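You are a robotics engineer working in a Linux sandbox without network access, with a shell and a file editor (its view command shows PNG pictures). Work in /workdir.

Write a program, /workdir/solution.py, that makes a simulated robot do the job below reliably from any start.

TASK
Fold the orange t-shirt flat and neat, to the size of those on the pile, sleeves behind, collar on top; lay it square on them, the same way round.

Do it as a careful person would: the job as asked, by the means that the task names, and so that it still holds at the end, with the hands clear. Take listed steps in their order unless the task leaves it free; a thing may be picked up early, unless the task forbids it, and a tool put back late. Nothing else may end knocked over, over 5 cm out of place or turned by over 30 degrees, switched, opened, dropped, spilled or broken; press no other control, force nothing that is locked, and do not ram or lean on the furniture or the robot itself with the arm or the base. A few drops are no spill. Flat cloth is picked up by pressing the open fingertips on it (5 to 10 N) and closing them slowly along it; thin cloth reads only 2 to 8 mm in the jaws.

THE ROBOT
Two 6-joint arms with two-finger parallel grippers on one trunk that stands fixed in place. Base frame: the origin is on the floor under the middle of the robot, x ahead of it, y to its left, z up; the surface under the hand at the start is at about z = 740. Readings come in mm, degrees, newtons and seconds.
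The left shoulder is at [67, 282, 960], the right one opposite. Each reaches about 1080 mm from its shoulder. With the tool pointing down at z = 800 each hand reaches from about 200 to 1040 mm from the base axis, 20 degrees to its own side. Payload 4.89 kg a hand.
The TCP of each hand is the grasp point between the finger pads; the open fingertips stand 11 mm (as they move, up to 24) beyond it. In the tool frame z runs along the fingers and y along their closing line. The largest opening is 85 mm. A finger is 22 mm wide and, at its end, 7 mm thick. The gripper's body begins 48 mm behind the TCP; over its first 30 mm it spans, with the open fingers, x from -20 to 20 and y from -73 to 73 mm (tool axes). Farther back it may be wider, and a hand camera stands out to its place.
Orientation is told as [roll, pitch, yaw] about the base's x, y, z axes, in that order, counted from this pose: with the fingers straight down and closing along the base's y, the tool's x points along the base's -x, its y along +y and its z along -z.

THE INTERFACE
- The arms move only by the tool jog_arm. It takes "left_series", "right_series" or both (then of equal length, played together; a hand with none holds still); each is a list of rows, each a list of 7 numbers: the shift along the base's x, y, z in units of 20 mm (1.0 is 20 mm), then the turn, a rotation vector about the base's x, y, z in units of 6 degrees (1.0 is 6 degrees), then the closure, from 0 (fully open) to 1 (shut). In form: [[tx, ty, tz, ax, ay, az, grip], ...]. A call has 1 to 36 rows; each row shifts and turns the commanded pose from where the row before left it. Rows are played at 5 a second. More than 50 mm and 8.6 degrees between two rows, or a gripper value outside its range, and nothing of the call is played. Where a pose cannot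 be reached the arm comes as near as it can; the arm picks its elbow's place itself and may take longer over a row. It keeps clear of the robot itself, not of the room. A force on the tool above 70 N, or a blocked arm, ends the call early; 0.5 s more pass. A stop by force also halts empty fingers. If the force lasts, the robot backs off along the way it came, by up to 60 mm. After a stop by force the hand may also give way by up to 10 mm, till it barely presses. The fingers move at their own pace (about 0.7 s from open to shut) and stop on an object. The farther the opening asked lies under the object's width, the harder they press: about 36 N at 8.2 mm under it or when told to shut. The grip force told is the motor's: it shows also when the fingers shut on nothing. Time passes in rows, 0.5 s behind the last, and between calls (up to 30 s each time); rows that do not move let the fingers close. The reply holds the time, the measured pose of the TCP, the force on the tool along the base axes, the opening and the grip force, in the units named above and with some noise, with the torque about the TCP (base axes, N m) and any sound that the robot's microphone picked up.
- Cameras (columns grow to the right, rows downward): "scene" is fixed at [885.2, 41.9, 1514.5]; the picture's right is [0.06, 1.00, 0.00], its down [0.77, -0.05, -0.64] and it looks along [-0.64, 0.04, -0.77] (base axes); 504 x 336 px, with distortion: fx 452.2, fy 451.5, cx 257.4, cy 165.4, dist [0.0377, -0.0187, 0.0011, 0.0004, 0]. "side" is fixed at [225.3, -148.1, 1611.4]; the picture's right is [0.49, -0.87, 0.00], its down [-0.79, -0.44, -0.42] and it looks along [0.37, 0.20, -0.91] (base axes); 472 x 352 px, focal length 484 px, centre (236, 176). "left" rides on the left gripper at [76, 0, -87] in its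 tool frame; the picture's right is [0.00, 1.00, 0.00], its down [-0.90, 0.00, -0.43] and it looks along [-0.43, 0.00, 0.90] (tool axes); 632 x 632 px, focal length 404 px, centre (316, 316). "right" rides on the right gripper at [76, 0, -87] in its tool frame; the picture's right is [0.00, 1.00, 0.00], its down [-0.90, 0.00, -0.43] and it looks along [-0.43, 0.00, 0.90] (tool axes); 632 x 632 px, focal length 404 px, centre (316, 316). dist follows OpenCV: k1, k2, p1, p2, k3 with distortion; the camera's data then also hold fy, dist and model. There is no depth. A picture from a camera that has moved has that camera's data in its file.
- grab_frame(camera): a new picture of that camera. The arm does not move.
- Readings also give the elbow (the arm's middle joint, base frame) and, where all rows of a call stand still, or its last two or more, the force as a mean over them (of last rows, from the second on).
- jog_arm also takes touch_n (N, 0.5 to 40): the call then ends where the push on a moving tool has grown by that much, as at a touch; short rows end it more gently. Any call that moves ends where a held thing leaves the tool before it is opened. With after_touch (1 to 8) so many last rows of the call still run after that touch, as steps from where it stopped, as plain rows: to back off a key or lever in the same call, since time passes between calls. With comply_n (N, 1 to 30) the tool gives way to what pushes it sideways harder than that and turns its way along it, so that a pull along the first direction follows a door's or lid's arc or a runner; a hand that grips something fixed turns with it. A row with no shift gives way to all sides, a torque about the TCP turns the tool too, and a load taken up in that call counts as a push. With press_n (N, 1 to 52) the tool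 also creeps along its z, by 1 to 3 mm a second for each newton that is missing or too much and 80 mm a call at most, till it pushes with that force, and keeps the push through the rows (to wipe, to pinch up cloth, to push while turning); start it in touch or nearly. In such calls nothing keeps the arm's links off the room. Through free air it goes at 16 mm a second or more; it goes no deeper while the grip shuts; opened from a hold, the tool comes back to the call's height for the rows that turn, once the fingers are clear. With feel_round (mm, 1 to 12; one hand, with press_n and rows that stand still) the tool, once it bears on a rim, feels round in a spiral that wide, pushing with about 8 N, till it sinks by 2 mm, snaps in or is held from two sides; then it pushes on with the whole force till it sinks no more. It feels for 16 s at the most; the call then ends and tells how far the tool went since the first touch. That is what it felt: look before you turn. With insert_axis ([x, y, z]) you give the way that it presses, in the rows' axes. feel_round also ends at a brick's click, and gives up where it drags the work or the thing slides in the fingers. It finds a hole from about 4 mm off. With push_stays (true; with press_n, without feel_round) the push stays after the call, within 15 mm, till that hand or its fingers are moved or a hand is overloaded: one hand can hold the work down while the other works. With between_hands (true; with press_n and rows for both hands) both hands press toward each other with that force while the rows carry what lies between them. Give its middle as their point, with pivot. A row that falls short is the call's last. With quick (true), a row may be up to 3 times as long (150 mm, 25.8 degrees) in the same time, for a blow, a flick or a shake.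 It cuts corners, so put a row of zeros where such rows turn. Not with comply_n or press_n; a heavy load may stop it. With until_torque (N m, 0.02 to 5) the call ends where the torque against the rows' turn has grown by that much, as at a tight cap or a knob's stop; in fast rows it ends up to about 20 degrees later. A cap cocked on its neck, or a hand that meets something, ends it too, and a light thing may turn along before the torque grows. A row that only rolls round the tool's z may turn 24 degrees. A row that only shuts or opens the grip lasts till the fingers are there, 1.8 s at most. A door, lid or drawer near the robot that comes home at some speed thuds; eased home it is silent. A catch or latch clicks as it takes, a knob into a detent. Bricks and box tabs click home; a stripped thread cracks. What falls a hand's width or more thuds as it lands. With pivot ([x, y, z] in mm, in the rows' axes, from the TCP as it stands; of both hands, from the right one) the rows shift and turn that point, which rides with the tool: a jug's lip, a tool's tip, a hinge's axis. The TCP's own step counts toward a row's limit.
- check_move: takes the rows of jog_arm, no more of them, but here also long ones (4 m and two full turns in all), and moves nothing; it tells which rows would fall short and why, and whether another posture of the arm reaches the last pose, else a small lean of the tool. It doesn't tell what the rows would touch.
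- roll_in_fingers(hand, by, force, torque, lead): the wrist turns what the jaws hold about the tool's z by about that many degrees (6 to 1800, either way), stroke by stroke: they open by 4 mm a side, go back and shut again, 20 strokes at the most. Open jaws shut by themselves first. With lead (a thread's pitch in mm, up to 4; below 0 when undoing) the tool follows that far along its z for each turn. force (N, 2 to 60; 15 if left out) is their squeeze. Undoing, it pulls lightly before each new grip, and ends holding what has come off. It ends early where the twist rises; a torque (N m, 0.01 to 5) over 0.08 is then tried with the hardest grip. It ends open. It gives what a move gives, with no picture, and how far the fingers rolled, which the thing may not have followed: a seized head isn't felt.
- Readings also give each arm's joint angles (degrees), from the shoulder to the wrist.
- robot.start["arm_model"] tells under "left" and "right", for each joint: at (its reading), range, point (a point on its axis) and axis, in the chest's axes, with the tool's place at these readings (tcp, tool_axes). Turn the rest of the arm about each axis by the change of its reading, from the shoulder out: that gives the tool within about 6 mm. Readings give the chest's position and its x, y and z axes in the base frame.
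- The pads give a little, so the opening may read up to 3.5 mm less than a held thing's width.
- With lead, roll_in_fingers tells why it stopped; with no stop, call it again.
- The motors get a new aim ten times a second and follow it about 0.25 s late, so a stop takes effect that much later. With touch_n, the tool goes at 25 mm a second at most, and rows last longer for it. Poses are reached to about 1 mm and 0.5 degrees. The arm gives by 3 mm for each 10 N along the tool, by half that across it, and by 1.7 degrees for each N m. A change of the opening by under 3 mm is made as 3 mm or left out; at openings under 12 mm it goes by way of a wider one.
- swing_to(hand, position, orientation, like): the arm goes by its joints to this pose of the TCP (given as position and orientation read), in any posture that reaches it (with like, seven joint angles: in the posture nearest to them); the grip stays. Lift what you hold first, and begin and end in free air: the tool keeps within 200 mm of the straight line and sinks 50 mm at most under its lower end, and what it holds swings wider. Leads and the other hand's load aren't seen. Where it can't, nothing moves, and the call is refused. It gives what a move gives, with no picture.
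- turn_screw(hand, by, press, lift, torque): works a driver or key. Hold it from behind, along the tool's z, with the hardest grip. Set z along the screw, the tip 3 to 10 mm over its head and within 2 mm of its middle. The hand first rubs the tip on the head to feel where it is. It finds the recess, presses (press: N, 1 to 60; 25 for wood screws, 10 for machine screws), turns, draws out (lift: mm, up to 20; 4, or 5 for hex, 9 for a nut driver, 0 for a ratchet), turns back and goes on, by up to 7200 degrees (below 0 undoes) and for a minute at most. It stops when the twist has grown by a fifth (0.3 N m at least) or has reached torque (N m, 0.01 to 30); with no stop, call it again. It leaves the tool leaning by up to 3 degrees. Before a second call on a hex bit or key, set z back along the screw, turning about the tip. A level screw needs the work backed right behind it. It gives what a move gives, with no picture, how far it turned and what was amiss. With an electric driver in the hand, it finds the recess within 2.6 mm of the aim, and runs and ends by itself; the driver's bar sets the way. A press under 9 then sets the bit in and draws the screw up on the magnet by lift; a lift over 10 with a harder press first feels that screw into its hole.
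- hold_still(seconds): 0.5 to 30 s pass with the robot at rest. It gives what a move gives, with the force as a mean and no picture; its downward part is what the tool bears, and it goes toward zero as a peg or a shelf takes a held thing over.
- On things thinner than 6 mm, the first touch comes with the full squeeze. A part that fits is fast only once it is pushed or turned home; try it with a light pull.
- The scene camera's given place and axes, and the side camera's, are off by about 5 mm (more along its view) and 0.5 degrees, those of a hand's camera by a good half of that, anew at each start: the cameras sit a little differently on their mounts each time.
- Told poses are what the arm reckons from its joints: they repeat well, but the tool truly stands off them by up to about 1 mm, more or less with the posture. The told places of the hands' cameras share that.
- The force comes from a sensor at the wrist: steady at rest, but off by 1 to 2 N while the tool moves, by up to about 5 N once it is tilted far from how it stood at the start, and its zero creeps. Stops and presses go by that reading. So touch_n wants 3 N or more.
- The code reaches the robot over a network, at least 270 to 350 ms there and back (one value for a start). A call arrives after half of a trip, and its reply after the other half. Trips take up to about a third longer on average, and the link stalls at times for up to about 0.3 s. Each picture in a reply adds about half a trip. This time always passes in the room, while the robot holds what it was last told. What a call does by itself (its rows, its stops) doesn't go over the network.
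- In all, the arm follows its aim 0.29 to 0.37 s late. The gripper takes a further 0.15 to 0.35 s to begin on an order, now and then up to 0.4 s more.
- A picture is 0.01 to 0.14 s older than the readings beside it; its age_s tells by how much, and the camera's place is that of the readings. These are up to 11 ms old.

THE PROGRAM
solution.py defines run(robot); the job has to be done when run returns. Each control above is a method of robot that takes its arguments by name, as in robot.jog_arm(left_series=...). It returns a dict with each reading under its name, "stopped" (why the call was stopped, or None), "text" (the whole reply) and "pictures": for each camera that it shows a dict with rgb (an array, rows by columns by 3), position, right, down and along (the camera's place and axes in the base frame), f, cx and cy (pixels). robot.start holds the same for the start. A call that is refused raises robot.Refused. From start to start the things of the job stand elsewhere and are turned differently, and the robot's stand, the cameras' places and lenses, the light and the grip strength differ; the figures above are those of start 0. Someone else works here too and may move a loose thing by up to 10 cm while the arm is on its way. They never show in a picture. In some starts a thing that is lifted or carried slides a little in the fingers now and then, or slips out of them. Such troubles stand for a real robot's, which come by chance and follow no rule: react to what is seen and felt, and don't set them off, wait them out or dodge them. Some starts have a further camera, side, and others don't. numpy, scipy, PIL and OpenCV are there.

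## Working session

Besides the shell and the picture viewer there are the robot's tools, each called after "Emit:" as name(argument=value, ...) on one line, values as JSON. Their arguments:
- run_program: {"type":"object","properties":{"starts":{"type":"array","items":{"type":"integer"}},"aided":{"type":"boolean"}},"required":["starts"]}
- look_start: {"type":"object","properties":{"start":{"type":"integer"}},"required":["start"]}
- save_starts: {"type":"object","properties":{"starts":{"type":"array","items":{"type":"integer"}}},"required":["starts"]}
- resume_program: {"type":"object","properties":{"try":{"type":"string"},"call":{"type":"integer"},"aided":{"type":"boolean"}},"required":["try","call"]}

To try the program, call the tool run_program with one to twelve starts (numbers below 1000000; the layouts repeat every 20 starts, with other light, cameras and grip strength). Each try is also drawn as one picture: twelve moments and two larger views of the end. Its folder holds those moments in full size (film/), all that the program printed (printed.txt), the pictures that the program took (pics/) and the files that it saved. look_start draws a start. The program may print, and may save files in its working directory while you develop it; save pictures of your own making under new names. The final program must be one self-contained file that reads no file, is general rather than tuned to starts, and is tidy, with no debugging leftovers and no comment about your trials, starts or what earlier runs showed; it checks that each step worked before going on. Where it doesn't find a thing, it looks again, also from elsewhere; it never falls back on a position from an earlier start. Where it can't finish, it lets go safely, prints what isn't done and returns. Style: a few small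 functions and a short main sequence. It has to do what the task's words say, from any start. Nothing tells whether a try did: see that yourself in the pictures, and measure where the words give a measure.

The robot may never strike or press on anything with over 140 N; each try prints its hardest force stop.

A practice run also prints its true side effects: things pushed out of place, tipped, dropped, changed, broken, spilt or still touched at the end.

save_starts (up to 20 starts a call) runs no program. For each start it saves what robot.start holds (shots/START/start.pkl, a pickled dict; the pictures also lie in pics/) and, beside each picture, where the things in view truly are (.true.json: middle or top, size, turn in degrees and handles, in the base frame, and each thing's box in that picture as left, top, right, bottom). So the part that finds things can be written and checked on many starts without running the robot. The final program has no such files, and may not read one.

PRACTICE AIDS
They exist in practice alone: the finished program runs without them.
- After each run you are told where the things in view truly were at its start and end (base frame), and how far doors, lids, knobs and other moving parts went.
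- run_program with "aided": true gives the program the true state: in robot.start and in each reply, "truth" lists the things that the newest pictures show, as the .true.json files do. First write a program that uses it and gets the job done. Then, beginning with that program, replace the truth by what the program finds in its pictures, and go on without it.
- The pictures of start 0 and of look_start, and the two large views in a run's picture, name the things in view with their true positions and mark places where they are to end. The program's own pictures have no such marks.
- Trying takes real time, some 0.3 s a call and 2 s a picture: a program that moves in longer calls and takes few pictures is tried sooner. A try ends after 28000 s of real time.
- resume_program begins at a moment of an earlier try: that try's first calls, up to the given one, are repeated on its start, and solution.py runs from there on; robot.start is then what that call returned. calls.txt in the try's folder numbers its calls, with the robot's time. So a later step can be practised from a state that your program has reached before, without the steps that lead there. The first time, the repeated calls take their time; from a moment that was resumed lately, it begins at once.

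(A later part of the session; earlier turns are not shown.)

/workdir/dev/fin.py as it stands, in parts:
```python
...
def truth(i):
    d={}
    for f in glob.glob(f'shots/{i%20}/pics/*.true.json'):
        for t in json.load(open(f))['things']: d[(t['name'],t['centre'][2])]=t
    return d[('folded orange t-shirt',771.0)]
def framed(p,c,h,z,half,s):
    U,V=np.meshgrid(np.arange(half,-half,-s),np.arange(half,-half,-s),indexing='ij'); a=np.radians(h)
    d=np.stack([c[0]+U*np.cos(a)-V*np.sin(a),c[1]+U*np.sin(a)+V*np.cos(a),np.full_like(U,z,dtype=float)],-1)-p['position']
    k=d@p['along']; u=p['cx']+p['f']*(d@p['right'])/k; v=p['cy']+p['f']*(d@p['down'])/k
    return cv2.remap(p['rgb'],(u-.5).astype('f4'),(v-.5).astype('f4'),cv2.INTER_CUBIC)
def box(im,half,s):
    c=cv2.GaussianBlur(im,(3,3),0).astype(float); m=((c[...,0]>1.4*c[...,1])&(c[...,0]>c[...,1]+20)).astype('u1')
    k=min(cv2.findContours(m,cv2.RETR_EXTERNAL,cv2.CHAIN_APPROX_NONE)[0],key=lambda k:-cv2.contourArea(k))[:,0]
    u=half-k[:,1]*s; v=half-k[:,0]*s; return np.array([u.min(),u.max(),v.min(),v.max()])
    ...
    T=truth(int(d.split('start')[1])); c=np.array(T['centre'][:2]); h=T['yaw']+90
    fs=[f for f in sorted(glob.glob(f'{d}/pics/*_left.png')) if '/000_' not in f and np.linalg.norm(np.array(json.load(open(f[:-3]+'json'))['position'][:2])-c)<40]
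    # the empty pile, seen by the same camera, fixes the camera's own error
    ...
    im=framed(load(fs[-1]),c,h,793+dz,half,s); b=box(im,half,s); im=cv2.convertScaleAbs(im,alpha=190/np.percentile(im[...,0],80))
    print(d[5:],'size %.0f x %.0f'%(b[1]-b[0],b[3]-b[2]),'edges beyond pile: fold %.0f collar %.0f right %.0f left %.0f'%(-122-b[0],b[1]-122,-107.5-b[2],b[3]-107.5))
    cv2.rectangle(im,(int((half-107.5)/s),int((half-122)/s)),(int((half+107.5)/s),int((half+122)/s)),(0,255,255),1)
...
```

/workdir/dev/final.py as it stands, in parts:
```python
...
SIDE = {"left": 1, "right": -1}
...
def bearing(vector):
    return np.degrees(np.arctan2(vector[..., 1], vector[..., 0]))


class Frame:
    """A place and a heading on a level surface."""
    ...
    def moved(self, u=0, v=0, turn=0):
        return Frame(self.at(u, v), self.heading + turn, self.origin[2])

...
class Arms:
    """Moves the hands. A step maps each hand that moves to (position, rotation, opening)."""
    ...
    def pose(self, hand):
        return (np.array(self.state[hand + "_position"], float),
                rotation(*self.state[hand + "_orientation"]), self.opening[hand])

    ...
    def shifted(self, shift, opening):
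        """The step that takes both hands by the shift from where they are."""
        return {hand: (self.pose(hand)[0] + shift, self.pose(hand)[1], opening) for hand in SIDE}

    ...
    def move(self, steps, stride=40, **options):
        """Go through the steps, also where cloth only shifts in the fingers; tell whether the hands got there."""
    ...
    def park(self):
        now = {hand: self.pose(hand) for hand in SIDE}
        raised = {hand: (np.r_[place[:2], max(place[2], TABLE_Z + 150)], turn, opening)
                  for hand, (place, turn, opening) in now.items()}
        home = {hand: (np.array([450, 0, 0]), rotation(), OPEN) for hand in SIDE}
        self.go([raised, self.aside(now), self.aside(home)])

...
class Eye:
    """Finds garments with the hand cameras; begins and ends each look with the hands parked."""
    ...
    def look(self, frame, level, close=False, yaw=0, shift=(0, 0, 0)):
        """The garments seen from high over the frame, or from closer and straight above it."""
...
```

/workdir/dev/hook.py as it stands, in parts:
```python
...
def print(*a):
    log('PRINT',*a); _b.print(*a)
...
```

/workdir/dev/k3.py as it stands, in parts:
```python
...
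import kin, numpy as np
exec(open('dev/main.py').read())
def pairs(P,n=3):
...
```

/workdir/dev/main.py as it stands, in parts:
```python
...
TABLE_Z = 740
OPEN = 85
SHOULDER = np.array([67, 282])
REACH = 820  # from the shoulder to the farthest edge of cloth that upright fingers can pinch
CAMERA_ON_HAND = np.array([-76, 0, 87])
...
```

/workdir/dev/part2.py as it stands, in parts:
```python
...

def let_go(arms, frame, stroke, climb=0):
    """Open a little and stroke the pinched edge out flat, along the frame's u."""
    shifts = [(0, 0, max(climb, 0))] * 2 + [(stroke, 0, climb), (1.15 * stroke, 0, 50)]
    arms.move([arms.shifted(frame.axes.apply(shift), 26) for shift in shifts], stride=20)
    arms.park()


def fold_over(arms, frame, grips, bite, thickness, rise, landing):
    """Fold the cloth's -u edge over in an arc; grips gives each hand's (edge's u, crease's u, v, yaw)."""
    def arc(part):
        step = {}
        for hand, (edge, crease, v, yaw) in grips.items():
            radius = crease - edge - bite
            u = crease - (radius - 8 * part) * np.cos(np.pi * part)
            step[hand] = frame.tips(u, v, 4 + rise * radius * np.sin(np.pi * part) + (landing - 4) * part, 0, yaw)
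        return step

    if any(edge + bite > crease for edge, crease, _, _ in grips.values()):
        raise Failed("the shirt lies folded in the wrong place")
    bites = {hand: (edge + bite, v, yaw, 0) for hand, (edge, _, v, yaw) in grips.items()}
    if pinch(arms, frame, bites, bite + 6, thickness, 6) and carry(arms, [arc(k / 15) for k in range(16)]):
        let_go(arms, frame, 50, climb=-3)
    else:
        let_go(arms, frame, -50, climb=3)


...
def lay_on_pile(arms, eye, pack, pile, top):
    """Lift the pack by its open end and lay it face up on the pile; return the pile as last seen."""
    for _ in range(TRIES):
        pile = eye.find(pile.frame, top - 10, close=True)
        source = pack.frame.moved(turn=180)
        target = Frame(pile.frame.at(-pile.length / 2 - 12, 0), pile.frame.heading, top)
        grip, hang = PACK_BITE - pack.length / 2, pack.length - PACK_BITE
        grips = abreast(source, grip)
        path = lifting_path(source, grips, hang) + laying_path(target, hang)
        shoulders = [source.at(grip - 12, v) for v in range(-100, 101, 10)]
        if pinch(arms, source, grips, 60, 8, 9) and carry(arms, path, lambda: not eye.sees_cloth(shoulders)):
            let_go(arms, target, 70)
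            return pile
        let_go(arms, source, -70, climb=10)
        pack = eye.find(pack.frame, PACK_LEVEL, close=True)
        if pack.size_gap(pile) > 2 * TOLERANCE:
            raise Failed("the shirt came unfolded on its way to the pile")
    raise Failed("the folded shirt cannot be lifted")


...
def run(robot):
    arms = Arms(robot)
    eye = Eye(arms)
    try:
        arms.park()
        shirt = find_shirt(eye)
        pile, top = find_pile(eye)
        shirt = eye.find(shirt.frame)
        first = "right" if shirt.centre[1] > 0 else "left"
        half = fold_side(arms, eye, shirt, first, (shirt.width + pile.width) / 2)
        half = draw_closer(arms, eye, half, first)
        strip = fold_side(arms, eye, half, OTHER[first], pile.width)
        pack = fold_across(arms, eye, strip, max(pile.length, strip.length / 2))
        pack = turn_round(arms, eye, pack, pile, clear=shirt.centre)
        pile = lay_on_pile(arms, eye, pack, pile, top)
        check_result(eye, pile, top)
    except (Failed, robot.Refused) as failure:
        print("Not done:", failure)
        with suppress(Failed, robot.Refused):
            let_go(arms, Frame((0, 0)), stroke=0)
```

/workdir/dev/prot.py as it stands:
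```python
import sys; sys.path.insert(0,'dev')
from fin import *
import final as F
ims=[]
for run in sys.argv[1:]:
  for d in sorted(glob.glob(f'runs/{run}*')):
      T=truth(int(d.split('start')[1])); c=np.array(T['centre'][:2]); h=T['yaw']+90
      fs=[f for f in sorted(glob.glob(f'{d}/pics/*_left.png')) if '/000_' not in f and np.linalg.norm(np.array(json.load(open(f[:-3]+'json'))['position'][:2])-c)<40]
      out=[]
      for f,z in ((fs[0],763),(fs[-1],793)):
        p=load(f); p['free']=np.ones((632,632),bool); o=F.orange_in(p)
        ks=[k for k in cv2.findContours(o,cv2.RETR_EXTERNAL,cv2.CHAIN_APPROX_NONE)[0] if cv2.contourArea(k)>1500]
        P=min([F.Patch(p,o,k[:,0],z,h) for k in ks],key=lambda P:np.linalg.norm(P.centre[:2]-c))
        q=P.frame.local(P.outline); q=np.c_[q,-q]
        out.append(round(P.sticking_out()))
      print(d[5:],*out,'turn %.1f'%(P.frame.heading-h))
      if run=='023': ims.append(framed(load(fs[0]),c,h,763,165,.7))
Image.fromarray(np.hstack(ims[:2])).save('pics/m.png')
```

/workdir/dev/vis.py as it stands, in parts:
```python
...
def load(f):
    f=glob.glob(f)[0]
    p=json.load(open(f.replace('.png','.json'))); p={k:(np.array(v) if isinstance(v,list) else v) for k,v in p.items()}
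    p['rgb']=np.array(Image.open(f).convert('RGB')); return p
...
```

View /workdir/pics/m.png

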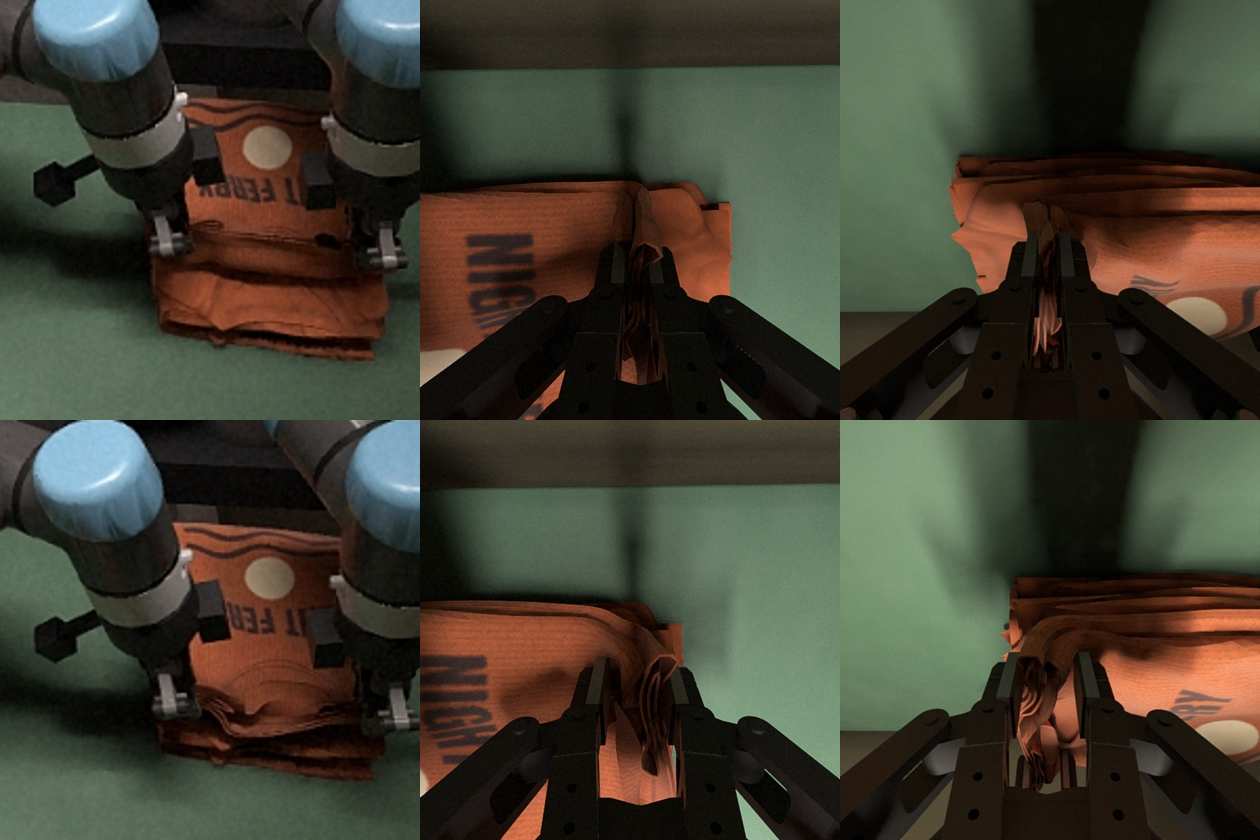

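```bash
cd /workdir; cat > dev/t8.py <<'E'


def run(robot):
    arms = Arms(robot); eye = Eye(arms); arms.opening = dict.fromkeys(SIDE, 0)
    robot.grab_frame(camera='scene')
    l, r = arms.pose('left')[0], arms.pose('right')[0]
    frame = Frame((l + r) / 2, bearing(l - r) - 90, 773).moved(-52, 10)
    W, S, C = VARIANT
    shifts = [((0, 0, 0), 26)] * 2 + [((S, 0, C), W), ((S + 10, 0, 50), W)]
    arms.move([arms.shifted(frame.axes.apply(shift), w) for shift, w in shifts], stride=20)
    arms.park()
    eye.look(frame, 793, close=True)
E
cat > dev/v.sh <<'E'
(cat dev/final.py; echo "VARIANT=$1"; cat dev/${2:-t8}.py dev/hook.py) > solution.py
E
bash dev/v.sh "(60,87,-4)"
```

```text
(no output)
```

Emit:
resume_program(try="024_start69", call=90, aided=true)

```text
start 69: the program ran to its end; ended at 295 s after 6 calls; force stops 0; side effects: none; picture: runs/027_start69/film.png
truly, at the start (base frame, mm): orange t-shirt middle [514.0, 40.0, 742.0], its own corners (two of the hem, then the upper outer ends) [[264.0, -155.0, 742.0], [245.0, 209.0, 743.0], [626.0, 321.0, 743.0], [655.0, -227.0, 743.0]], the middle of its top edge [738.0, 52.0, 742.0], 100% lying open; player knob middle [590.0, -305.0, 748.0], turned -90.0 degrees; player knob middle [660.0, -300.0, 748.0], turned -90.0 degrees; motor pulley middle [570.0, -365.0, 748.0], turned -90.0 degrees; folded orange t-shirt middle [364.0, 390.0, 771.0], turned -90.0 degrees; folded orange t-shirt middle [373.0, 393.0, 750.0], turned -92.0 degrees; idler wheel middle [565.0, -427.0, 746.0], turned -90.0 degrees; small platter middle [705.0, -435.0, 746.0], turned -80.0 degrees; single adapter middle [560.0, -500.0, 746.0], turned -90.0 degrees
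truly, at the end (base frame, mm): orange t-shirt middle [348.0, 393.0, 793.0], its own corners (two of the hem, then the upper outer ends) [[469.0, 427.0, 795.0], [469.0, 335.0, 796.0], [379.0, 425.0, 787.0], [324.0, 354.0, 793.0]], the middle of its top edge [459.0, 397.0, 787.0], 28% lying open; folded orange t-shirt middle [364.0, 390.0, 771.0], turned -90.0 degrees; player knob middle [590.0, -305.0, 748.0], turned -90.0 degrees; folded orange t-shirt middle [373.0, 393.0, 750.0], turned -92.0 degrees; motor pulley middle [570.0, -365.0, 748.0], turned -90.0 degrees; idler wheel middle [565.0, -427.0, 746.0], turned -90.0 degrees; player knob middle [660.0, -300.0, 748.0], turned -90.0 degrees; single adapter middle [560.0, -500.0, 746.0], turned -90.0 degrees; small platter middle [705.0, -435.0, 746.0], turned -80.0 degrees
```

```bash
cd /workdir; bash dev/v.sh "(85,100,-10)"
```

```text
(no output)
```

Emit:
resume_program(try="024_start69", call=90, aided=true)

```text
start 69: the program ran to its end; ended at 295 s after 6 calls; force stops 0; side effects: none; picture: runs/028_start69/film.png
truly, at the start (base frame, mm): orange t-shirt middle [514.0, 40.0, 742.0], its own corners (two of the hem, then the upper outer ends) [[264.0, -155.0, 742.0], [245.0, 209.0, 743.0], [626.0, 321.0, 743.0], [655.0, -227.0, 743.0]], the middle of its top edge [738.0, 52.0, 742.0], 100% lying open; player knob middle [590.0, -305.0, 748.0], turned -90.0 degrees; player knob middle [660.0, -300.0, 748.0], turned -90.0 degrees; motor pulley middle [570.0, -365.0, 748.0], turned -90.0 degrees; folded orange t-shirt middle [364.0, 390.0, 771.0], turned -90.0 degrees; folded orange t-shirt middle [373.0, 393.0, 750.0], turned -92.0 degrees; idler wheel middle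 [565.0, -427.0, 746.0], turned -90.0 degrees; small platter middle [705.0, -435.0, 746.0], turned -80.0 degrees; single adapter middle [560.0, -500.0, 746.0], turned -90.0 degrees
truly, at the end (base frame, mm): orange t-shirt middle [348.0, 393.0, 793.0], its own corners (two of the hem, then the upper outer ends) [[469.0, 427.0, 795.0], [469.0, 336.0, 796.0], [379.0, 425.0, 787.0], [324.0, 354.0, 793.0]], the middle of its top edge [459.0, 397.0, 787.0], 28% lying open; folded orange t-shirt middle [364.0, 390.0, 771.0], turned -90.0 degrees; player knob middle [590.0, -305.0, 748.0], turned -90.0 degrees; folded orange t-shirt middle [373.0, 393.0, 750.0], turned -92.0 degrees; motor pulley middle [570.0, -365.0, 748.0], turned -90.0 degrees; idler wheel middle [565.0, -427.0, 746.0], turned -90.0 degrees; player knob middle [660.0, -300.0, 748.0], turned -90.0 degrees; single adapter middle [560.0, -500.0, 746.0], turned -90.0 degrees; small platter middle [705.0, -435.0, 746.0], turned -80.0 degrees
```

```bash
cd /workdir; cp dev/final.py solution.py; grep truth runs/02[78]*/log.txt | cut -c1-250; cat > dev/last.py <<'E'
import sys; sys.path.insert(0,'dev')
from fin import *
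ims=[]; half=165; s=.8
for run in sys.argv[1:]:
  for d in sorted(glob.glob(f'runs/{run}*')):
    T=truth(int(d.split('start')[1])); c=np.array(T['centre'][:2]); h=T['yaw']+90
    im=framed(load(sorted(glob.glob(f'{d}/pics/*_left.png'))[-1]),c,h,793,half,s); b=box(im,half,s); im=cv2.convertScaleAbs(im,alpha=190/np.percentile(im[...,0],80))
    print(d[5:],'size %.0f x %.0f'%(b[1]-b[0],b[3]-b[2]),'edges beyond pile: fold %.0f collar %.0f right %.0f left %.0f'%(-122-b[0],b[1]-122,-107.5-b[2],b[3]-107.5))
    cv2.rectangle(im,(int((half-107.5)/s),int((half-122)/s)),(int((half+107.5)/s),int((half+122)/s)),(0,255,255),1)
    cv2.putText(im,d[5:],(4,14),0,.5,(255,255,0)); ims.append(im)
cols=min(3,len(ims))
while len(ims)%cols: ims.append(ims[0]*0)
Image.fromarray(np.vstack([np.hstack(ims[i:i+cols]) for i in range(0,len(ims),cols)])).save('pics/m.png')
E
python3 dev/last.py 027 028
```

```text
runs/027_start69/log.txt:1  pic scene truth c (343 393 795) top 838.0 own (407 427 817) (407 329 832) (379 426 787) (324 355 792) neck (408 398 807)
runs/027_start69/log.txt:5 picture/look pic left truth c (348 393 793) top 816.0 own (469 427 795) (469 335 796) (379 425 787) (324 354 793) neck (459 397 787)
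runs/028_start69/log.txt:1  pic scene truth c (343 393 795) top 838.0 own (407 427 817) (407 329 832) (379 426 787) (324 355 792) neck (408 398 807)
runs/028_start69/log.txt:5 picture/look pic left truth c (348 393 793) top 816.0 own (469 427 795) (469 336 796) (379 425 787) (324 354 793) neck (459 397 787)
027_start69 size 234 x 215 edges beyond pile: fold -1 collar -8 right 0 left -0
028_start69 size 234 x 214 edges beyond pile: fold -1 collar -8 right -0 left -1
```

View /workdir/pics/m.png

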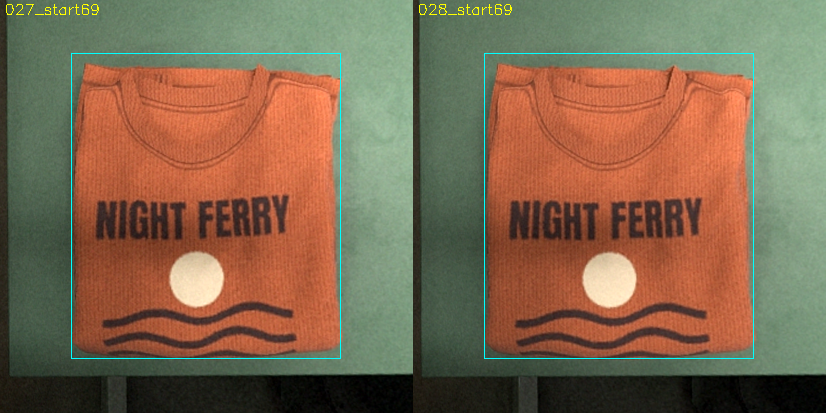

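```bash
cd /workdir; bash dev/v.sh "(70,92,-6)"; tail -18 runs/024_start72/calls.txt | tr '\n' ';'; echo; tail -14 runs/023_start42/calls.txt | tr '\n' ';'
```

```text
87 274.3 s jog_arm;88 278.3 s jog_arm;89 278.6 s grab_frame;90 283.2 s jog_arm;91 290.1 s jog_arm;92 293.3 s jog_arm;93 297.7 s jog_arm;94 301.1 s jog_arm;95 302.6 s jog_arm;96 304.2 s jog_arm;97 304.5 s grab_frame;98 304.9 s grab_frame;99 313.4 s jog_arm;100 316.8 s jog_arm;101 323.6 s jog_arm;102 327.6 s jog_arm;103 327.9 s grab_frame;104 332.5 s jog_arm;
82 249.1 s grab_frame;83 253.6 s jog_arm;84 260.6 s jog_arm;85 268.1 s jog_arm;86 269.4 s jog_arm;87 271.0 s jog_arm;88 271.3 s grab_frame;89 271.8 s grab_frame;90 279.7 s jog_arm;91 282.8 s jog_arm;92 289.6 s jog_arm;93 293.5 s jog_arm;94 293.8 s grab_frame;95 298.3 s jog_arm;
```

Emit:
resume_program(try="024_start72", call=99, aided=true)

```text
start 72: the program ran to its end; ended at 333 s after 6 calls; force stops 0; side effects: none; picture: runs/029_start72/film.png
truly, at the start (base frame, mm): orange t-shirt middle [564.0, 40.0, 742.0], its own corners (two of the hem, then the upper outer ends) [[314.0, -155.0, 742.0], [295.0, 209.0, 743.0], [676.0, 321.0, 743.0], [705.0, -227.0, 743.0]], the middle of its top edge [788.0, 52.0, 742.0], 100% lying open; folded orange t-shirt middle [419.0, 415.0, 771.0], turned -95.0 degrees; player knob middle [640.0, -305.0, 748.0], turned -90.0 degrees; folded orange t-shirt middle [428.0, 413.0, 750.0], turned -98.0 degrees; motor pulley middle [620.0, -365.0, 748.0], turned -90.0 degrees; player knob middle [710.0, -300.0, 748.0], turned -90.0 degrees; idler wheel middle [615.0, -427.0, 746.0], turned -90.0 degrees
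truly, at the end (base frame, mm): orange t-shirt middle [400.0, 421.0, 792.0], its own corners (two of the hem, then the upper outer ends) [[530.0, 440.0, 792.0], [514.0, 358.0, 798.0], [422.0, 471.0, 791.0], [399.0, 377.0, 798.0]], the middle of its top edge [511.0, 402.0, 793.0], 28% lying open; folded orange t-shirt middle [419.0, 415.0, 771.0], turned -95.0 degrees; folded orange t-shirt middle [428.0, 413.0, 750.0], turned -98.0 degrees; player knob middle [640.0, -305.0, 748.0], turned -90.0 degrees; motor pulley middle [620.0, -365.0, 748.0], turned -90.0 degrees; idler wheel middle [615.0, -427.0, 746.0], turned -90.0 degrees; player knob middle [710.0, -300.0, 748.0], turned -90.0 degrees; single adapter middle [610.0, -500.0, 746.0], turned -90.0 degrees; small platter middle [755.0, -435.0, 746.0], turned -80.0 degrees
```

Emit:
resume_program(try="023_start42", call=90, aided=true)

```text
start 42: the program ran to its end; ended at 299 s after 6 calls; force stops 0; side effects: none; picture: runs/030_start42/film.png
truly, at the start (base frame, mm): orange t-shirt middle [514.0, 40.0, 742.0], its own corners (two of the hem, then the upper outer ends) [[264.0, -155.0, 742.0], [245.0, 209.0, 743.0], [626.0, 321.0, 743.0], [655.0, -227.0, 743.0]], the middle of its top edge [738.0, 52.0, 742.0], 100% lying open; player knob middle [590.0, -305.0, 748.0], turned -90.0 degrees; player knob middle [660.0, -300.0, 748.0], turned -90.0 degrees; motor pulley middle [570.0, -365.0, 748.0], turned -90.0 degrees; idler wheel middle [565.0, -427.0, 746.0], turned -90.0 degrees; folded orange t-shirt middle [428.0, 422.0, 771.0], turned -87.0 degrees; small platter middle [705.0, -435.0, 746.0], turned -80.0 degrees; folded orange t-shirt middle [438.0, 428.0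, 750.0], turned -90.0 degrees; single adapter middle [560.0, -500.0, 746.0], turned -90.0 degrees
truly, at the end (base frame, mm): orange t-shirt middle [416.0, 430.0, 793.0], its own corners (two of the hem, then the upper outer ends) [[535.0, 465.0, 791.0], [540.0, 379.0, 793.0], [439.0, 468.0, 788.0], [406.0, 395.0, 805.0]], the middle of its top edge [524.0, 432.0, 787.0], 28% lying open; folded orange t-shirt middle [428.0, 422.0, 771.0], turned -87.0 degrees; player knob middle [590.0, -305.0, 748.0], turned -90.0 degrees; motor pulley middle [570.0, -365.0, 748.0], turned -90.0 degrees; folded orange t-shirt middle [438.0, 428.0, 750.0], turned -90.0 degrees; idler wheel middle [565.0, -427.0, 746.0], turned -90.0 degrees; player knob middle [660.0, -300.0, 748.0], turned -90.0 degrees; single adapter middle [560.0, -500.0, 746.0], turned -90.0 degrees; small platter middle [705.0, -435.0, 746.0], turned -80.0 degrees
```

```bash
cd /workdir; cp dev/final.py solution.py; grep -e truth -e _position -e _width runs/029*/log.txt runs/030*/log.txt | cut -c1-250; python3 dev/last.py 029 030
```

```text
runs/029_start72/log.txt:1  pic scene truth c (397 421 794) top 840.0 own (462 447 813) (453 359 819) (423 471 791) (400 378 798) neck (456 405 806)
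runs/029_start72/log.txt:5 picture/look pic left truth c (400 421 792) top 810.0 own (530 440 792) (514 358 798) (422 471 791) (399 377 798) neck (511 402 793)
runs/030_start42/log.txt:1  pic scene truth c (411 430 795) top 838.0 own (475 463 819) (476 374 833) (439 469 789) (406 395 805) neck (467 426 814)
runs/030_start42/log.txt:5 picture/look pic left truth c (416 430 793) top 815.0 own (535 465 791) (540 379 793) (439 468 788) (406 395 805) neck (524 432 787)
029_start72 size 247 x 222 edges beyond pile: fold 15 collar -11 right -4 left 12
030_start42 size 249 x 230 edges beyond pile: fold 6 collar -1 right -2 left 17
```

View /workdir/pics/m.png

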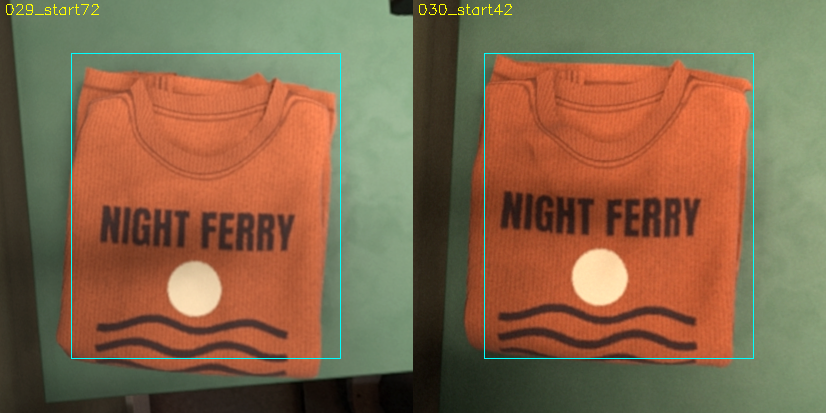

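```bash
cd /workdir; python3 - <<'E'
s=open('dev/main.py').read()
s=s.replace('''OPEN = 85
''','''OPEN = 85
LOOSE = 26
''')
open('dev/main.py','w').write(s)
s=open('dev/part2.py').read()
a=s.index('def let_go'); b=s.index('def fold_over')
s=s[:a]+'''def let_go(arms, frame, stroke, climb=0, opening=LOOSE):
    """Loosen the grip and stroke the pinched edge out flat along u; thick cloth needs a wider opening."""
    loosened = arms.shifted([0, 0, max(climb, 0)], LOOSE)
    shifts = frame.axes.apply([(stroke, 0, climb), (1.15 * stroke, 0, 50)])
    arms.move([loosened] * 2 + [arms.shifted(shift, opening) for shift in shifts], stride=20)
    arms.park()


'''+s[b:]
s=s.replace('let_go(arms, target, 70)','let_go(arms, target, 87, climb=-4, opening=60)')
s=s.replace('let_go(arms, source, -70, climb=10)','let_go(arms, source, -87, climb=6, opening=60)')
s=s.replace('stroke=0)','stroke=0, opening=60)')
s=s.replace('-pile.length / 2 - 12','-pile.length / 2 - 10')
open('dev/part2.py','w').write(s)
E
cat dev/main.py dev/part2.py > dev/final.py; cp dev/final.py solution.py; python3 dev/mock.py dev/final.py 2>&1 | tail -4; grep -n let_go solution.py; sed -i '/^Image.fromarray/d' dev/prot.py
```

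```text
pinch/lay_on_pile                          gap [53 53 53 53 59 53 51] ymax [482 482 482 482 482 382 432] short [0 0 0 0 0 0 0]
taken/carry/lay_on_pile                    gap [54 54 54 54 60 54 52] ymax [577 558 570 536 564 523 559] short [0 0 0 0 0 0 0]
let_go/lay_on_pile                         gap [83 82 83 83 81 72 74] ymax [588 566 587 546 566 527 565] short [0 0 0 0 0 0 0]
park/let_go/lay_on_pile                    gap [83 83 83 83 83 80 82] ymax [588 566 587 546 566 527 565] short [0 0 0 0 0 0 0]
364:def let_go(arms, frame, stroke, climb=0, opening=LOOSE):
386:        let_go(arms, frame, 50, climb=-3)
388:        let_go(arms, frame, -50, climb=3)
507:            let_go(arms, target, 87, climb=-4, opening=60)
509:        let_go(arms, source, -87, climb=6, opening=60)
546:            let_go(arms, Frame((0, 0)), stroke=0, opening=60)
```

Emit:
run_program(starts=[81,82,84,85,89,92,93,94,95,96,97,86])

```text
start 81: the program ran to its end; ended at 339 s after 102 calls; force stops 0; side effects: none; picture: runs/031_start81/film.png
truly, at the start (base frame, mm): orange t-shirt middle [564.0, 140.0, 742.0], its own corners (two of the hem, then the upper outer ends) [[314.0, -55.0, 742.0], [295.0, 309.0, 743.0], [676.0, 421.0, 743.0], [705.0, -127.0, 743.0]], the middle of its top edge [788.0, 152.0, 742.0], 100% lying open; folded orange t-shirt middle [408.0, 487.0, 771.0], turned -90.0 degrees; folded orange t-shirt middle [417.0, 490.0, 750.0], turned -93.0 degrees; player knob middle [640.0, -205.0, 748.0], turned -90.0 degrees; player knob middle [710.0, -200.0, 748.0], turned -90.0 degrees; motor pulley middle [620.0, -265.0, 748.0], turned -90.0 degrees; small platter middle [755.0, -335.0, 746.0], turned -80.0 degrees
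truly, at the end (base frame, mm): orange t-shirt middle [409.0, 484.0, 792.0], its own corners (two of the hem, then the upper outer ends) [[507.0, 537.0, 791.0], [535.0, 448.0, 798.0], [440.0, 540.0, 791.0], [405.0, 444.0, 796.0]], the middle of its top edge [519.0, 484.0, 788.0], 28% lying open; motor pulley middle [620.0, -265.0, 748.0], turned -90.0 degrees; idler wheel middle [615.0, -327.0, 746.0], turned -90.0 degrees; player knob middle [640.0, -205.0, 748.0], turned -90.0 degrees; folded orange t-shirt middle [408.0, 487.0, 771.0], turned -90.0 degrees; single adapter middle [610.0, -400.0, 746.0], turned -90.0 degrees; folded orange t-shirt middle [417.0, 490.0, 750.0], turned -93.0 degrees; player knob middle [710.0, -200.0, 748.0], turned -90.0 degrees; small platter middle [755.0, -335.0, 746.0], turned -80.0 degrees

start 82: the program ran to its end; ended at 299 s after 95 calls; force stops 0; side effects: none; picture: runs/031_start82/film.png
truly, at the start (base frame, mm): orange t-shirt middle [514.0, 40.0, 742.0], its own corners (two of the hem, then the upper outer ends) [[264.0, -155.0, 742.0], [245.0, 209.0, 743.0], [626.0, 321.0, 743.0], [655.0, -227.0, 743.0]], the middle of its top edge [738.0, 52.0, 742.0], 100% lying open; player knob middle [660.0, -300.0, 748.0], turned -90.0 degrees; player knob middle [590.0, -305.0, 748.0], turned -90.0 degrees; motor pulley middle [570.0, -365.0, 748.0], turned -90.0 degrees; small platter middle [705.0, -435.0, 746.0], turned -80.0 degrees; idler wheel middle [565.0, -427.0, 746.0], turned -90.0 degrees; folded orange t-shirt middle [428.0, 422.0, 771.0], turned -87.0 degrees; folded orange t-shirt middle [438.0, 428.0, 750.0], turned -90.0 degrees; single adapter middle [560.0, -500.0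, 746.0], turned -90.0 degrees
truly, at the end (base frame, mm): orange t-shirt middle [423.0, 422.0, 793.0], its own corners (two of the hem, then the upper outer ends) [[546.0, 466.0, 793.0], [545.0, 382.0, 791.0], [447.0, 452.0, 787.0], [405.0, 384.0, 794.0]], the middle of its top edge [522.0, 430.0, 787.0], 28% lying open; folded orange t-shirt middle [428.0, 422.0, 771.0], turned -87.0 degrees; player knob middle [590.0, -305.0, 748.0], turned -90.0 degrees; motor pulley middle [570.0, -365.0, 748.0], turned -90.0 degrees; folded orange t-shirt middle [438.0, 428.0, 750.0], turned -90.0 degrees; idler wheel middle [565.0, -427.0, 746.0], turned -90.0 degrees; player knob middle [660.0, -300.0, 748.0], turned -90.0 degrees; single adapter middle [560.0, -500.0, 746.0], turned -90.0 degrees; small platter middle [705.0, -435.0, 746.0], turned -80.0 degrees

start 84: the program ran to its end; ended at 309 s after 95 calls; force stops 0; side effects: none; picture: runs/031_start84/film.png
truly, at the start (base frame, mm): orange t-shirt middle [514.0, 40.0, 742.0], its own corners (two of the hem, then the upper outer ends) [[264.0, -155.0, 742.0], [245.0, 209.0, 743.0], [626.0, 321.0, 743.0], [655.0, -227.0, 743.0]], the middle of its top edge [738.0, 52.0, 742.0], 100% lying open; player knob middle [590.0, -305.0, 748.0], turned -90.0 degrees; motor pulley middle [570.0, -365.0, 748.0], turned -90.0 degrees; player knob middle [660.0, -300.0, 748.0], turned -90.0 degrees; idler wheel middle [565.0, -427.0, 746.0], turned -90.0 degrees; folded orange t-shirt middle [390.0, 402.0, 771.0], turned -78.0 degrees; folded orange t-shirt middle [401.0, 414.0, 750.0], turned -81.0 degrees; single adapter middle [560.0, -500.0, 746.0], turned -90.0 degrees; small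 platter middle [705.0, -435.0, 746.0], turned -80.0 degrees
truly, at the end (base frame, mm): orange t-shirt middle [382.0, 399.0, 792.0], its own corners (two of the hem, then the upper outer ends) [[492.0, 462.0, 798.0], [514.0, 370.0, 797.0], [399.0, 444.0, 789.0], [391.0, 346.0, 802.0]], the middle of its top edge [489.0, 432.0, 788.0], 29% lying open; folded orange t-shirt middle [390.0, 402.0, 771.0], turned -78.0 degrees; player knob middle [590.0, -305.0, 748.0], turned -90.0 degrees; folded orange t-shirt middle [401.0, 414.0, 750.0], turned -81.0 degrees; motor pulley middle [570.0, -365.0, 748.0], turned -90.0 degrees; idler wheel middle [565.0, -427.0, 746.0], turned -90.0 degrees; player knob middle [660.0, -300.0, 748.0], turned -90.0 degrees; single adapter middle [560.0, -500.0, 746.0], turned -90.0 degrees; small platter middle [705.0, -435.0, 746.0], turned -80.0 degrees

start 85: the program ran to its end; ended at 343 s after 108 calls; force stops 0; side effects: none; picture: runs/031_start85/film.png
truly, at the start (base frame, mm): orange t-shirt middle [564.0, 40.0, 742.0], its own corners (two of the hem, then the upper outer ends) [[314.0, -155.0, 742.0], [295.0, 209.0, 743.0], [676.0, 321.0, 743.0], [705.0, -227.0, 743.0]], the middle of its top edge [788.0, 52.0, 742.0], 100% lying open; player knob middle [640.0, -305.0, 748.0], turned -90.0 degrees; motor pulley middle [620.0, -365.0, 748.0], turned -90.0 degrees; player knob middle [710.0, -300.0, 748.0], turned -90.0 degrees; idler wheel middle [615.0, -427.0, 746.0], turned -90.0 degrees; folded orange t-shirt middle [408.0, 360.0, 771.0], turned -92.0 degrees; folded orange t-shirt middle [417.0, 362.0, 750.0], turned -94.0 degrees; small platter middle [755.0, -435.0, 746.0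], turned -80.0 degrees
truly, at the end (base frame, mm): orange t-shirt middle [410.0, 357.0, 793.0], its own corners (two of the hem, then the upper outer ends) [[523.0, 394.0, 792.0], [537.0, 306.0, 796.0], [435.0, 407.0, 797.0], [402.0, 307.0, 797.0]], the middle of its top edge [518.0, 356.0, 788.0], 28% lying open; folded orange t-shirt middle [408.0, 360.0, 771.0], turned -92.0 degrees; folded orange t-shirt middle [417.0, 362.0, 750.0], turned -94.0 degrees; player knob middle [640.0, -305.0, 748.0], turned -90.0 degrees; motor pulley middle [620.0, -365.0, 748.0], turned -90.0 degrees; idler wheel middle [615.0, -427.0, 746.0], turned -90.0 degrees; player knob middle [710.0, -300.0, 748.0], turned -90.0 degrees; single adapter middle [610.0, -500.0, 746.0], turned -90.0 degrees; small platter middle [755.0, -435.0, 746.0], turned -80.0 degrees

start 89: the program ran to its end; ended at 309 s after 101 calls; force stops 0; side effects: none; picture: runs/031_start89/film.png
truly, at the start (base frame, mm): orange t-shirt middle [514.0, 40.0, 742.0], its own corners (two of the hem, then the upper outer ends) [[264.0, -155.0, 742.0], [245.0, 209.0, 743.0], [626.0, 321.0, 743.0], [655.0, -227.0, 743.0]], the middle of its top edge [738.0, 52.0, 742.0], 100% lying open; folded orange t-shirt middle [364.0, 390.0, 771.0], turned -90.0 degrees; player knob middle [590.0, -305.0, 748.0], turned -90.0 degrees; folded orange t-shirt middle [373.0, 393.0, 750.0], turned -92.0 degrees; player knob middle [660.0, -300.0, 748.0], turned -90.0 degrees; motor pulley middle [570.0, -365.0, 748.0], turned -90.0 degrees; idler wheel middle [565.0, -427.0, 746.0], turned -90.0 degrees
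truly, at the end (base frame, mm): orange t-shirt middle [363.0, 388.0, 792.0], its own corners (two of the hem, then the upper outer ends) [[483.0, 427.0, 797.0], [485.0, 334.0, 792.0], [392.0, 426.0, 787.0], [352.0, 351.0, 792.0]], the middle of its top edge [477.0, 382.0, 788.0], 29% lying open; folded orange t-shirt middle [364.0, 390.0, 771.0], turned -90.0 degrees; player knob middle [590.0, -305.0, 748.0], turned -90.0 degrees; motor pulley middle [570.0, -365.0, 748.0], turned -90.0 degrees; idler wheel middle [565.0, -427.0, 746.0], turned -90.0 degrees; player knob middle [660.0, -300.0, 748.0], turned -90.0 degrees; single adapter middle [560.0, -500.0, 746.0], turned -90.0 degrees; small platter middle [705.0, -435.0, 746.0], turned -80.0 degrees

start 92: the program ran to its end; ended at 343 s after 105 calls; force stops 0; side effects: none; picture: runs/031_start92/film.png
truly, at the start (base frame, mm): orange t-shirt middle [564.0, 40.0, 742.0], its own corners (two of the hem, then the upper outer ends) [[314.0, -155.0, 742.0], [295.0, 209.0, 743.0], [676.0, 321.0, 743.0], [705.0, -227.0, 743.0]], the middle of its top edge [788.0, 52.0, 742.0], 100% lying open; player knob middle [640.0, -305.0, 748.0], turned -90.0 degrees; player knob middle [710.0, -300.0, 748.0], turned -90.0 degrees; motor pulley middle [620.0, -365.0, 748.0], turned -90.0 degrees; folded orange t-shirt middle [419.0, 415.0, 771.0], turned -95.0 degrees; folded orange t-shirt middle [428.0, 413.0, 750.0], turned -98.0 degrees; idler wheel middle [615.0, -427.0, 746.0], turned -90.0 degrees; small platter middle [755.0, -435.0, 746.0], turned -80.0 degrees
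truly, at the end (base frame, mm): orange t-shirt middle [415.0, 417.0, 793.0], its own corners (two of the hem, then the upper outer ends) [[536.0, 437.0, 794.0], [532.0, 363.0, 795.0], [450.0, 454.0, 790.0], [395.0, 388.0, 798.0]], the middle of its top edge [518.0, 412.0, 787.0], 28% lying open; folded orange t-shirt middle [419.0, 415.0, 771.0], turned -95.0 degrees; folded orange t-shirt middle [428.0, 413.0, 750.0], turned -98.0 degrees; player knob middle [640.0, -305.0, 748.0], turned -90.0 degrees; motor pulley middle [620.0, -365.0, 748.0], turned -90.0 degrees; idler wheel middle [615.0, -427.0, 746.0], turned -90.0 degrees; player knob middle [710.0, -300.0, 748.0], turned -90.0 degrees; single adapter middle [610.0, -500.0, 746.0], turned -90.0 degrees; small platter middle [755.0, -435.0, 746.0], turned -80.0 degrees

start 93: the program ran to its end; ended at 330 s after 102 calls; force stops 0; side effects: none; picture: runs/031_start93/film.png
truly, at the start (base frame, mm): orange t-shirt middle [514.0, 90.0, 742.0], its own corners (two of the hem, then the upper outer ends) [[264.0, -105.0, 742.0], [245.0, 259.0, 743.0], [626.0, 371.0, 743.0], [655.0, -177.0, 743.0]], the middle of its top edge [738.0, 102.0, 742.0], 100% lying open; player knob middle [660.0, -250.0, 748.0], turned -90.0 degrees; player knob middle [590.0, -255.0, 748.0], turned -90.0 degrees; motor pulley middle [570.0, -315.0, 748.0], turned -90.0 degrees; idler wheel middle [565.0, -377.0, 746.0], turned -90.0 degrees; folded orange t-shirt middle [365.0, 470.0, 771.0], turned -87.0 degrees; small platter middle [705.0, -385.0, 746.0], turned -80.0 degrees; folded orange t-shirt middle [375.0, 476.0, 750.0], turned -90.0 degrees
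truly, at the end (base frame, mm): orange t-shirt middle [359.0, 469.0, 794.0], its own corners (two of the hem, then the upper outer ends) [[466.0, 507.0, 796.0], [485.0, 434.0, 797.0], [381.0, 519.0, 793.0], [355.0, 428.0, 795.0]], the middle of its top edge [464.0, 480.0, 787.0], 28% lying open; motor pulley middle [570.0, -315.0, 748.0], turned -90.0 degrees; player knob middle [590.0, -255.0, 748.0], turned -90.0 degrees; idler wheel middle [565.0, -377.0, 746.0], turned -90.0 degrees; folded orange t-shirt middle [365.0, 470.0, 771.0], turned -87.0 degrees; player knob middle [660.0, -250.0, 748.0], turned -90.0 degrees; single adapter middle [560.0, -450.0, 746.0], turned -90.0 degrees; folded orange t-shirt middle [375.0, 476.0, 750.0], turned -90.0 degrees; small platter middle [705.0, -385.0, 746.0], turned -80.0 degrees

start 94: the program ran to its end; ended at 289 s after 92 calls; force stops 0; side effects: none; picture: runs/031_start94/film.png
truly, at the start (base frame, mm): orange t-shirt middle [514.0, 40.0, 742.0], its own corners (two of the hem, then the upper outer ends) [[264.0, -155.0, 742.0], [245.0, 209.0, 743.0], [626.0, 321.0, 743.0], [655.0, -227.0, 743.0]], the middle of its top edge [738.0, 52.0, 742.0], 100% lying open; player knob middle [590.0, -305.0, 748.0], turned -90.0 degrees; player knob middle [660.0, -300.0, 748.0], turned -90.0 degrees; motor pulley middle [570.0, -365.0, 748.0], turned -90.0 degrees; folded orange t-shirt middle [368.0, 379.0, 771.0], turned -82.0 degrees; idler wheel middle [565.0, -427.0, 746.0], turned -90.0 degrees; folded orange t-shirt middle [379.0, 389.0, 750.0], turned -85.0 degrees; small platter middle [705.0, -435.0, 746.0], turned -80.0 degrees; single adapter middle [560.0, -500.0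, 746.0], turned -90.0 degrees
truly, at the end (base frame, mm): orange t-shirt middle [364.0, 382.0, 792.0], its own corners (two of the hem, then the upper outer ends) [[482.0, 437.0, 796.0], [494.0, 347.0, 797.0], [383.0, 434.0, 790.0], [372.0, 338.0, 797.0]], the middle of its top edge [473.0, 393.0, 788.0], 29% lying open; folded orange t-shirt middle [368.0, 379.0, 771.0], turned -82.0 degrees; folded orange t-shirt middle [379.0, 389.0, 750.0], turned -85.0 degrees; player knob middle [590.0, -305.0, 748.0], turned -90.0 degrees; motor pulley middle [570.0, -365.0, 748.0], turned -90.0 degrees; idler wheel middle [565.0, -427.0, 746.0], turned -90.0 degrees; player knob middle [660.0, -300.0, 748.0], turned -90.0 degrees; single adapter middle [560.0, -500.0, 746.0], turned -90.0 degrees; small platter middle [705.0, -435.0, 746.0], turned -80.0 degrees

start 95: the program ran to its end; ended at 298 s after 95 calls; force stops 0; side effects: none; picture: runs/031_start95/film.png
truly, at the start (base frame, mm): orange t-shirt middle [514.0, 40.0, 742.0], its own corners (two of the hem, then the upper outer ends) [[264.0, -155.0, 742.0], [245.0, 209.0, 743.0], [626.0, 321.0, 743.0], [655.0, -227.0, 743.0]], the middle of its top edge [738.0, 52.0, 742.0], 100% lying open; player knob middle [660.0, -300.0, 748.0], turned -90.0 degrees; player knob middle [590.0, -305.0, 748.0], turned -90.0 degrees; motor pulley middle [570.0, -365.0, 748.0], turned -90.0 degrees; idler wheel middle [565.0, -427.0, 746.0], turned -90.0 degrees; small platter middle [705.0, -435.0, 746.0], turned -80.0 degrees; folded orange t-shirt middle [399.0, 402.0, 771.0], turned -87.0 degrees; folded orange t-shirt middle [409.0, 408.0, 750.0], turned -90.0 degrees; single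 adapter middle [560.0, -500.0, 746.0], turned -90.0 degrees
truly, at the end (base frame, mm): orange t-shirt middle [397.0, 402.0, 793.0], its own corners (two of the hem, then the upper outer ends) [[515.0, 441.0, 794.0], [516.0, 351.0, 800.0], [423.0, 435.0, 788.0], [378.0, 376.0, 790.0]], the middle of its top edge [504.0, 409.0, 787.0], 28% lying open; folded orange t-shirt middle [399.0, 402.0, 771.0], turned -87.0 degrees; player knob middle [590.0, -305.0, 748.0], turned -90.0 degrees; folded orange t-shirt middle [409.0, 408.0, 750.0], turned -90.0 degrees; motor pulley middle [570.0, -365.0, 748.0], turned -90.0 degrees; idler wheel middle [565.0, -427.0, 746.0], turned -90.0 degrees; player knob middle [660.0, -300.0, 748.0], turned -90.0 degrees; single adapter middle [560.0, -500.0, 746.0], turned -90.0 degrees; small platter middle [705.0, -435.0, 746.0], turned -80.0 degrees

start 96: the program ran to its end; ended at 308 s after 95 calls; force stops 0; side effects: none; picture: runs/031_start96/film.png
truly, at the start (base frame, mm): orange t-shirt middle [514.0, 40.0, 742.0], its own corners (two of the hem, then the upper outer ends) [[264.0, -155.0, 742.0], [245.0, 209.0, 743.0], [626.0, 321.0, 743.0], [655.0, -227.0, 743.0]], the middle of its top edge [738.0, 52.0, 742.0], 100% lying open; folded orange t-shirt middle [389.0, 411.0, 771.0], turned -94.0 degrees; player knob middle [590.0, -305.0, 748.0], turned -90.0 degrees; folded orange t-shirt middle [399.0, 410.0, 750.0], turned -97.0 degrees; player knob middle [660.0, -300.0, 748.0], turned -90.0 degrees; motor pulley middle [570.0, -365.0, 748.0], turned -90.0 degrees; idler wheel middle [565.0, -427.0, 746.0], turned -90.0 degrees
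truly, at the end (base frame, mm): orange t-shirt middle [381.0, 410.0, 793.0], its own corners (two of the hem, then the upper outer ends) [[498.0, 440.0, 796.0], [501.0, 348.0, 800.0], [393.0, 453.0, 795.0], [372.0, 364.0, 801.0]], the middle of its top edge [487.0, 407.0, 787.0], 29% lying open; folded orange t-shirt middle [389.0, 411.0, 771.0], turned -94.0 degrees; player knob middle [590.0, -305.0, 748.0], turned -90.0 degrees; motor pulley middle [570.0, -365.0, 748.0], turned -90.0 degrees; folded orange t-shirt middle [399.0, 410.0, 750.0], turned -97.0 degrees; idler wheel middle [565.0, -427.0, 746.0], turned -90.0 degrees; player knob middle [660.0, -300.0, 748.0], turned -90.0 degrees; single adapter middle [560.0, -500.0, 746.0], turned -90.0 degrees; small platter middle [705.0, -435.0, 746.0], turned -80.0 degrees

start 97: the program ran to its end; ended at 307 s after 95 calls; force stops 0; side effects: none; picture: runs/031_start97/film.png
truly, at the start (base frame, mm): orange t-shirt middle [514.0, 40.0, 742.0], its own corners (two of the hem, then the upper outer ends) [[264.0, -155.0, 742.0], [245.0, 209.0, 743.0], [626.0, 321.0, 743.0], [655.0, -227.0, 743.0]], the middle of its top edge [738.0, 52.0, 742.0], 100% lying open; player knob middle [660.0, -300.0, 748.0], turned -90.0 degrees; player knob middle [590.0, -305.0, 748.0], turned -90.0 degrees; motor pulley middle [570.0, -365.0, 748.0], turned -90.0 degrees; small platter middle [705.0, -435.0, 746.0], turned -80.0 degrees; idler wheel middle [565.0, -427.0, 746.0], turned -90.0 degrees; single adapter middle [560.0, -500.0, 746.0], turned -90.0 degrees; folded orange t-shirt middle [360.0, 410.0, 771.0], turned -91.0 degrees; folded orange t-shirt middle [369.0, 413.0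, 750.0], turned -93.0 degrees
truly, at the end (base frame, mm): orange t-shirt middle [354.0, 416.0, 794.0], its own corners (two of the hem, then the upper outer ends) [[481.0, 458.0, 798.0], [477.0, 360.0, 800.0], [373.0, 458.0, 787.0], [332.0, 387.0, 796.0]], the middle of its top edge [454.0, 412.0, 787.0], 28% lying open; folded orange t-shirt middle [360.0, 410.0, 771.0], turned -91.0 degrees; player knob middle [590.0, -305.0, 748.0], turned -90.0 degrees; motor pulley middle [570.0, -365.0, 748.0], turned -90.0 degrees; folded orange t-shirt middle [369.0, 413.0, 750.0], turned -93.0 degrees; idler wheel middle [565.0, -427.0, 746.0], turned -90.0 degrees; player knob middle [660.0, -300.0, 748.0], turned -90.0 degrees; single adapter middle [560.0, -500.0, 746.0], turned -90.0 degrees; small platter middle [705.0, -435.0, 746.0], turned -80.0 degrees

start 86: the program ran to its end; ended at 291 s after 92 calls; force stops 0; side effects: none; picture: runs/031_start86/film.png
truly, at the start (base frame, mm): orange t-shirt middle [514.0, 40.0, 742.0], its own corners (two of the hem, then the upper outer ends) [[264.0, -155.0, 742.0], [245.0, 209.0, 743.0], [626.0, 321.0, 743.0], [655.0, -227.0, 743.0]], the middle of its top edge [738.0, 52.0, 742.0], 100% lying open; folded orange t-shirt middle [362.0, 366.0, 771.0], turned -85.0 degrees; player knob middle [660.0, -300.0, 748.0], turned -90.0 degrees; folded orange t-shirt middle [374.0, 374.0, 750.0], turned -88.0 degrees; player knob middle [590.0, -305.0, 748.0], turned -90.0 degrees; motor pulley middle [570.0, -365.0, 748.0], turned -90.0 degrees; idler wheel middle [565.0, -427.0, 746.0], turned -90.0 degrees; small platter middle [705.0, -435.0, 746.0], turned -80.0 degrees; single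 adapter middle [560.0, -500.0, 746.0], turned -90.0 degrees
truly, at the end (base frame, mm): orange t-shirt middle [363.0, 365.0, 793.0], its own corners (two of the hem, then the upper outer ends) [[474.0, 407.0, 792.0], [490.0, 330.0, 796.0], [381.0, 411.0, 788.0], [354.0, 329.0, 792.0]], the middle of its top edge [471.0, 368.0, 787.0], 28% lying open; folded orange t-shirt middle [362.0, 366.0, 771.0], turned -85.0 degrees; folded orange t-shirt middle [374.0, 374.0, 750.0], turned -88.0 degrees; player knob middle [590.0, -305.0, 748.0], turned -90.0 degrees; motor pulley middle [570.0, -365.0, 748.0], turned -90.0 degrees; idler wheel middle [565.0, -427.0, 746.0], turned -90.0 degrees; player knob middle [660.0, -300.0, 748.0], turned -90.0 degrees; single adapter middle [560.0, -500.0, 746.0], turned -90.0 degrees; small platter middle [705.0, -435.0, 746.0], turned -80.0 degrees
```

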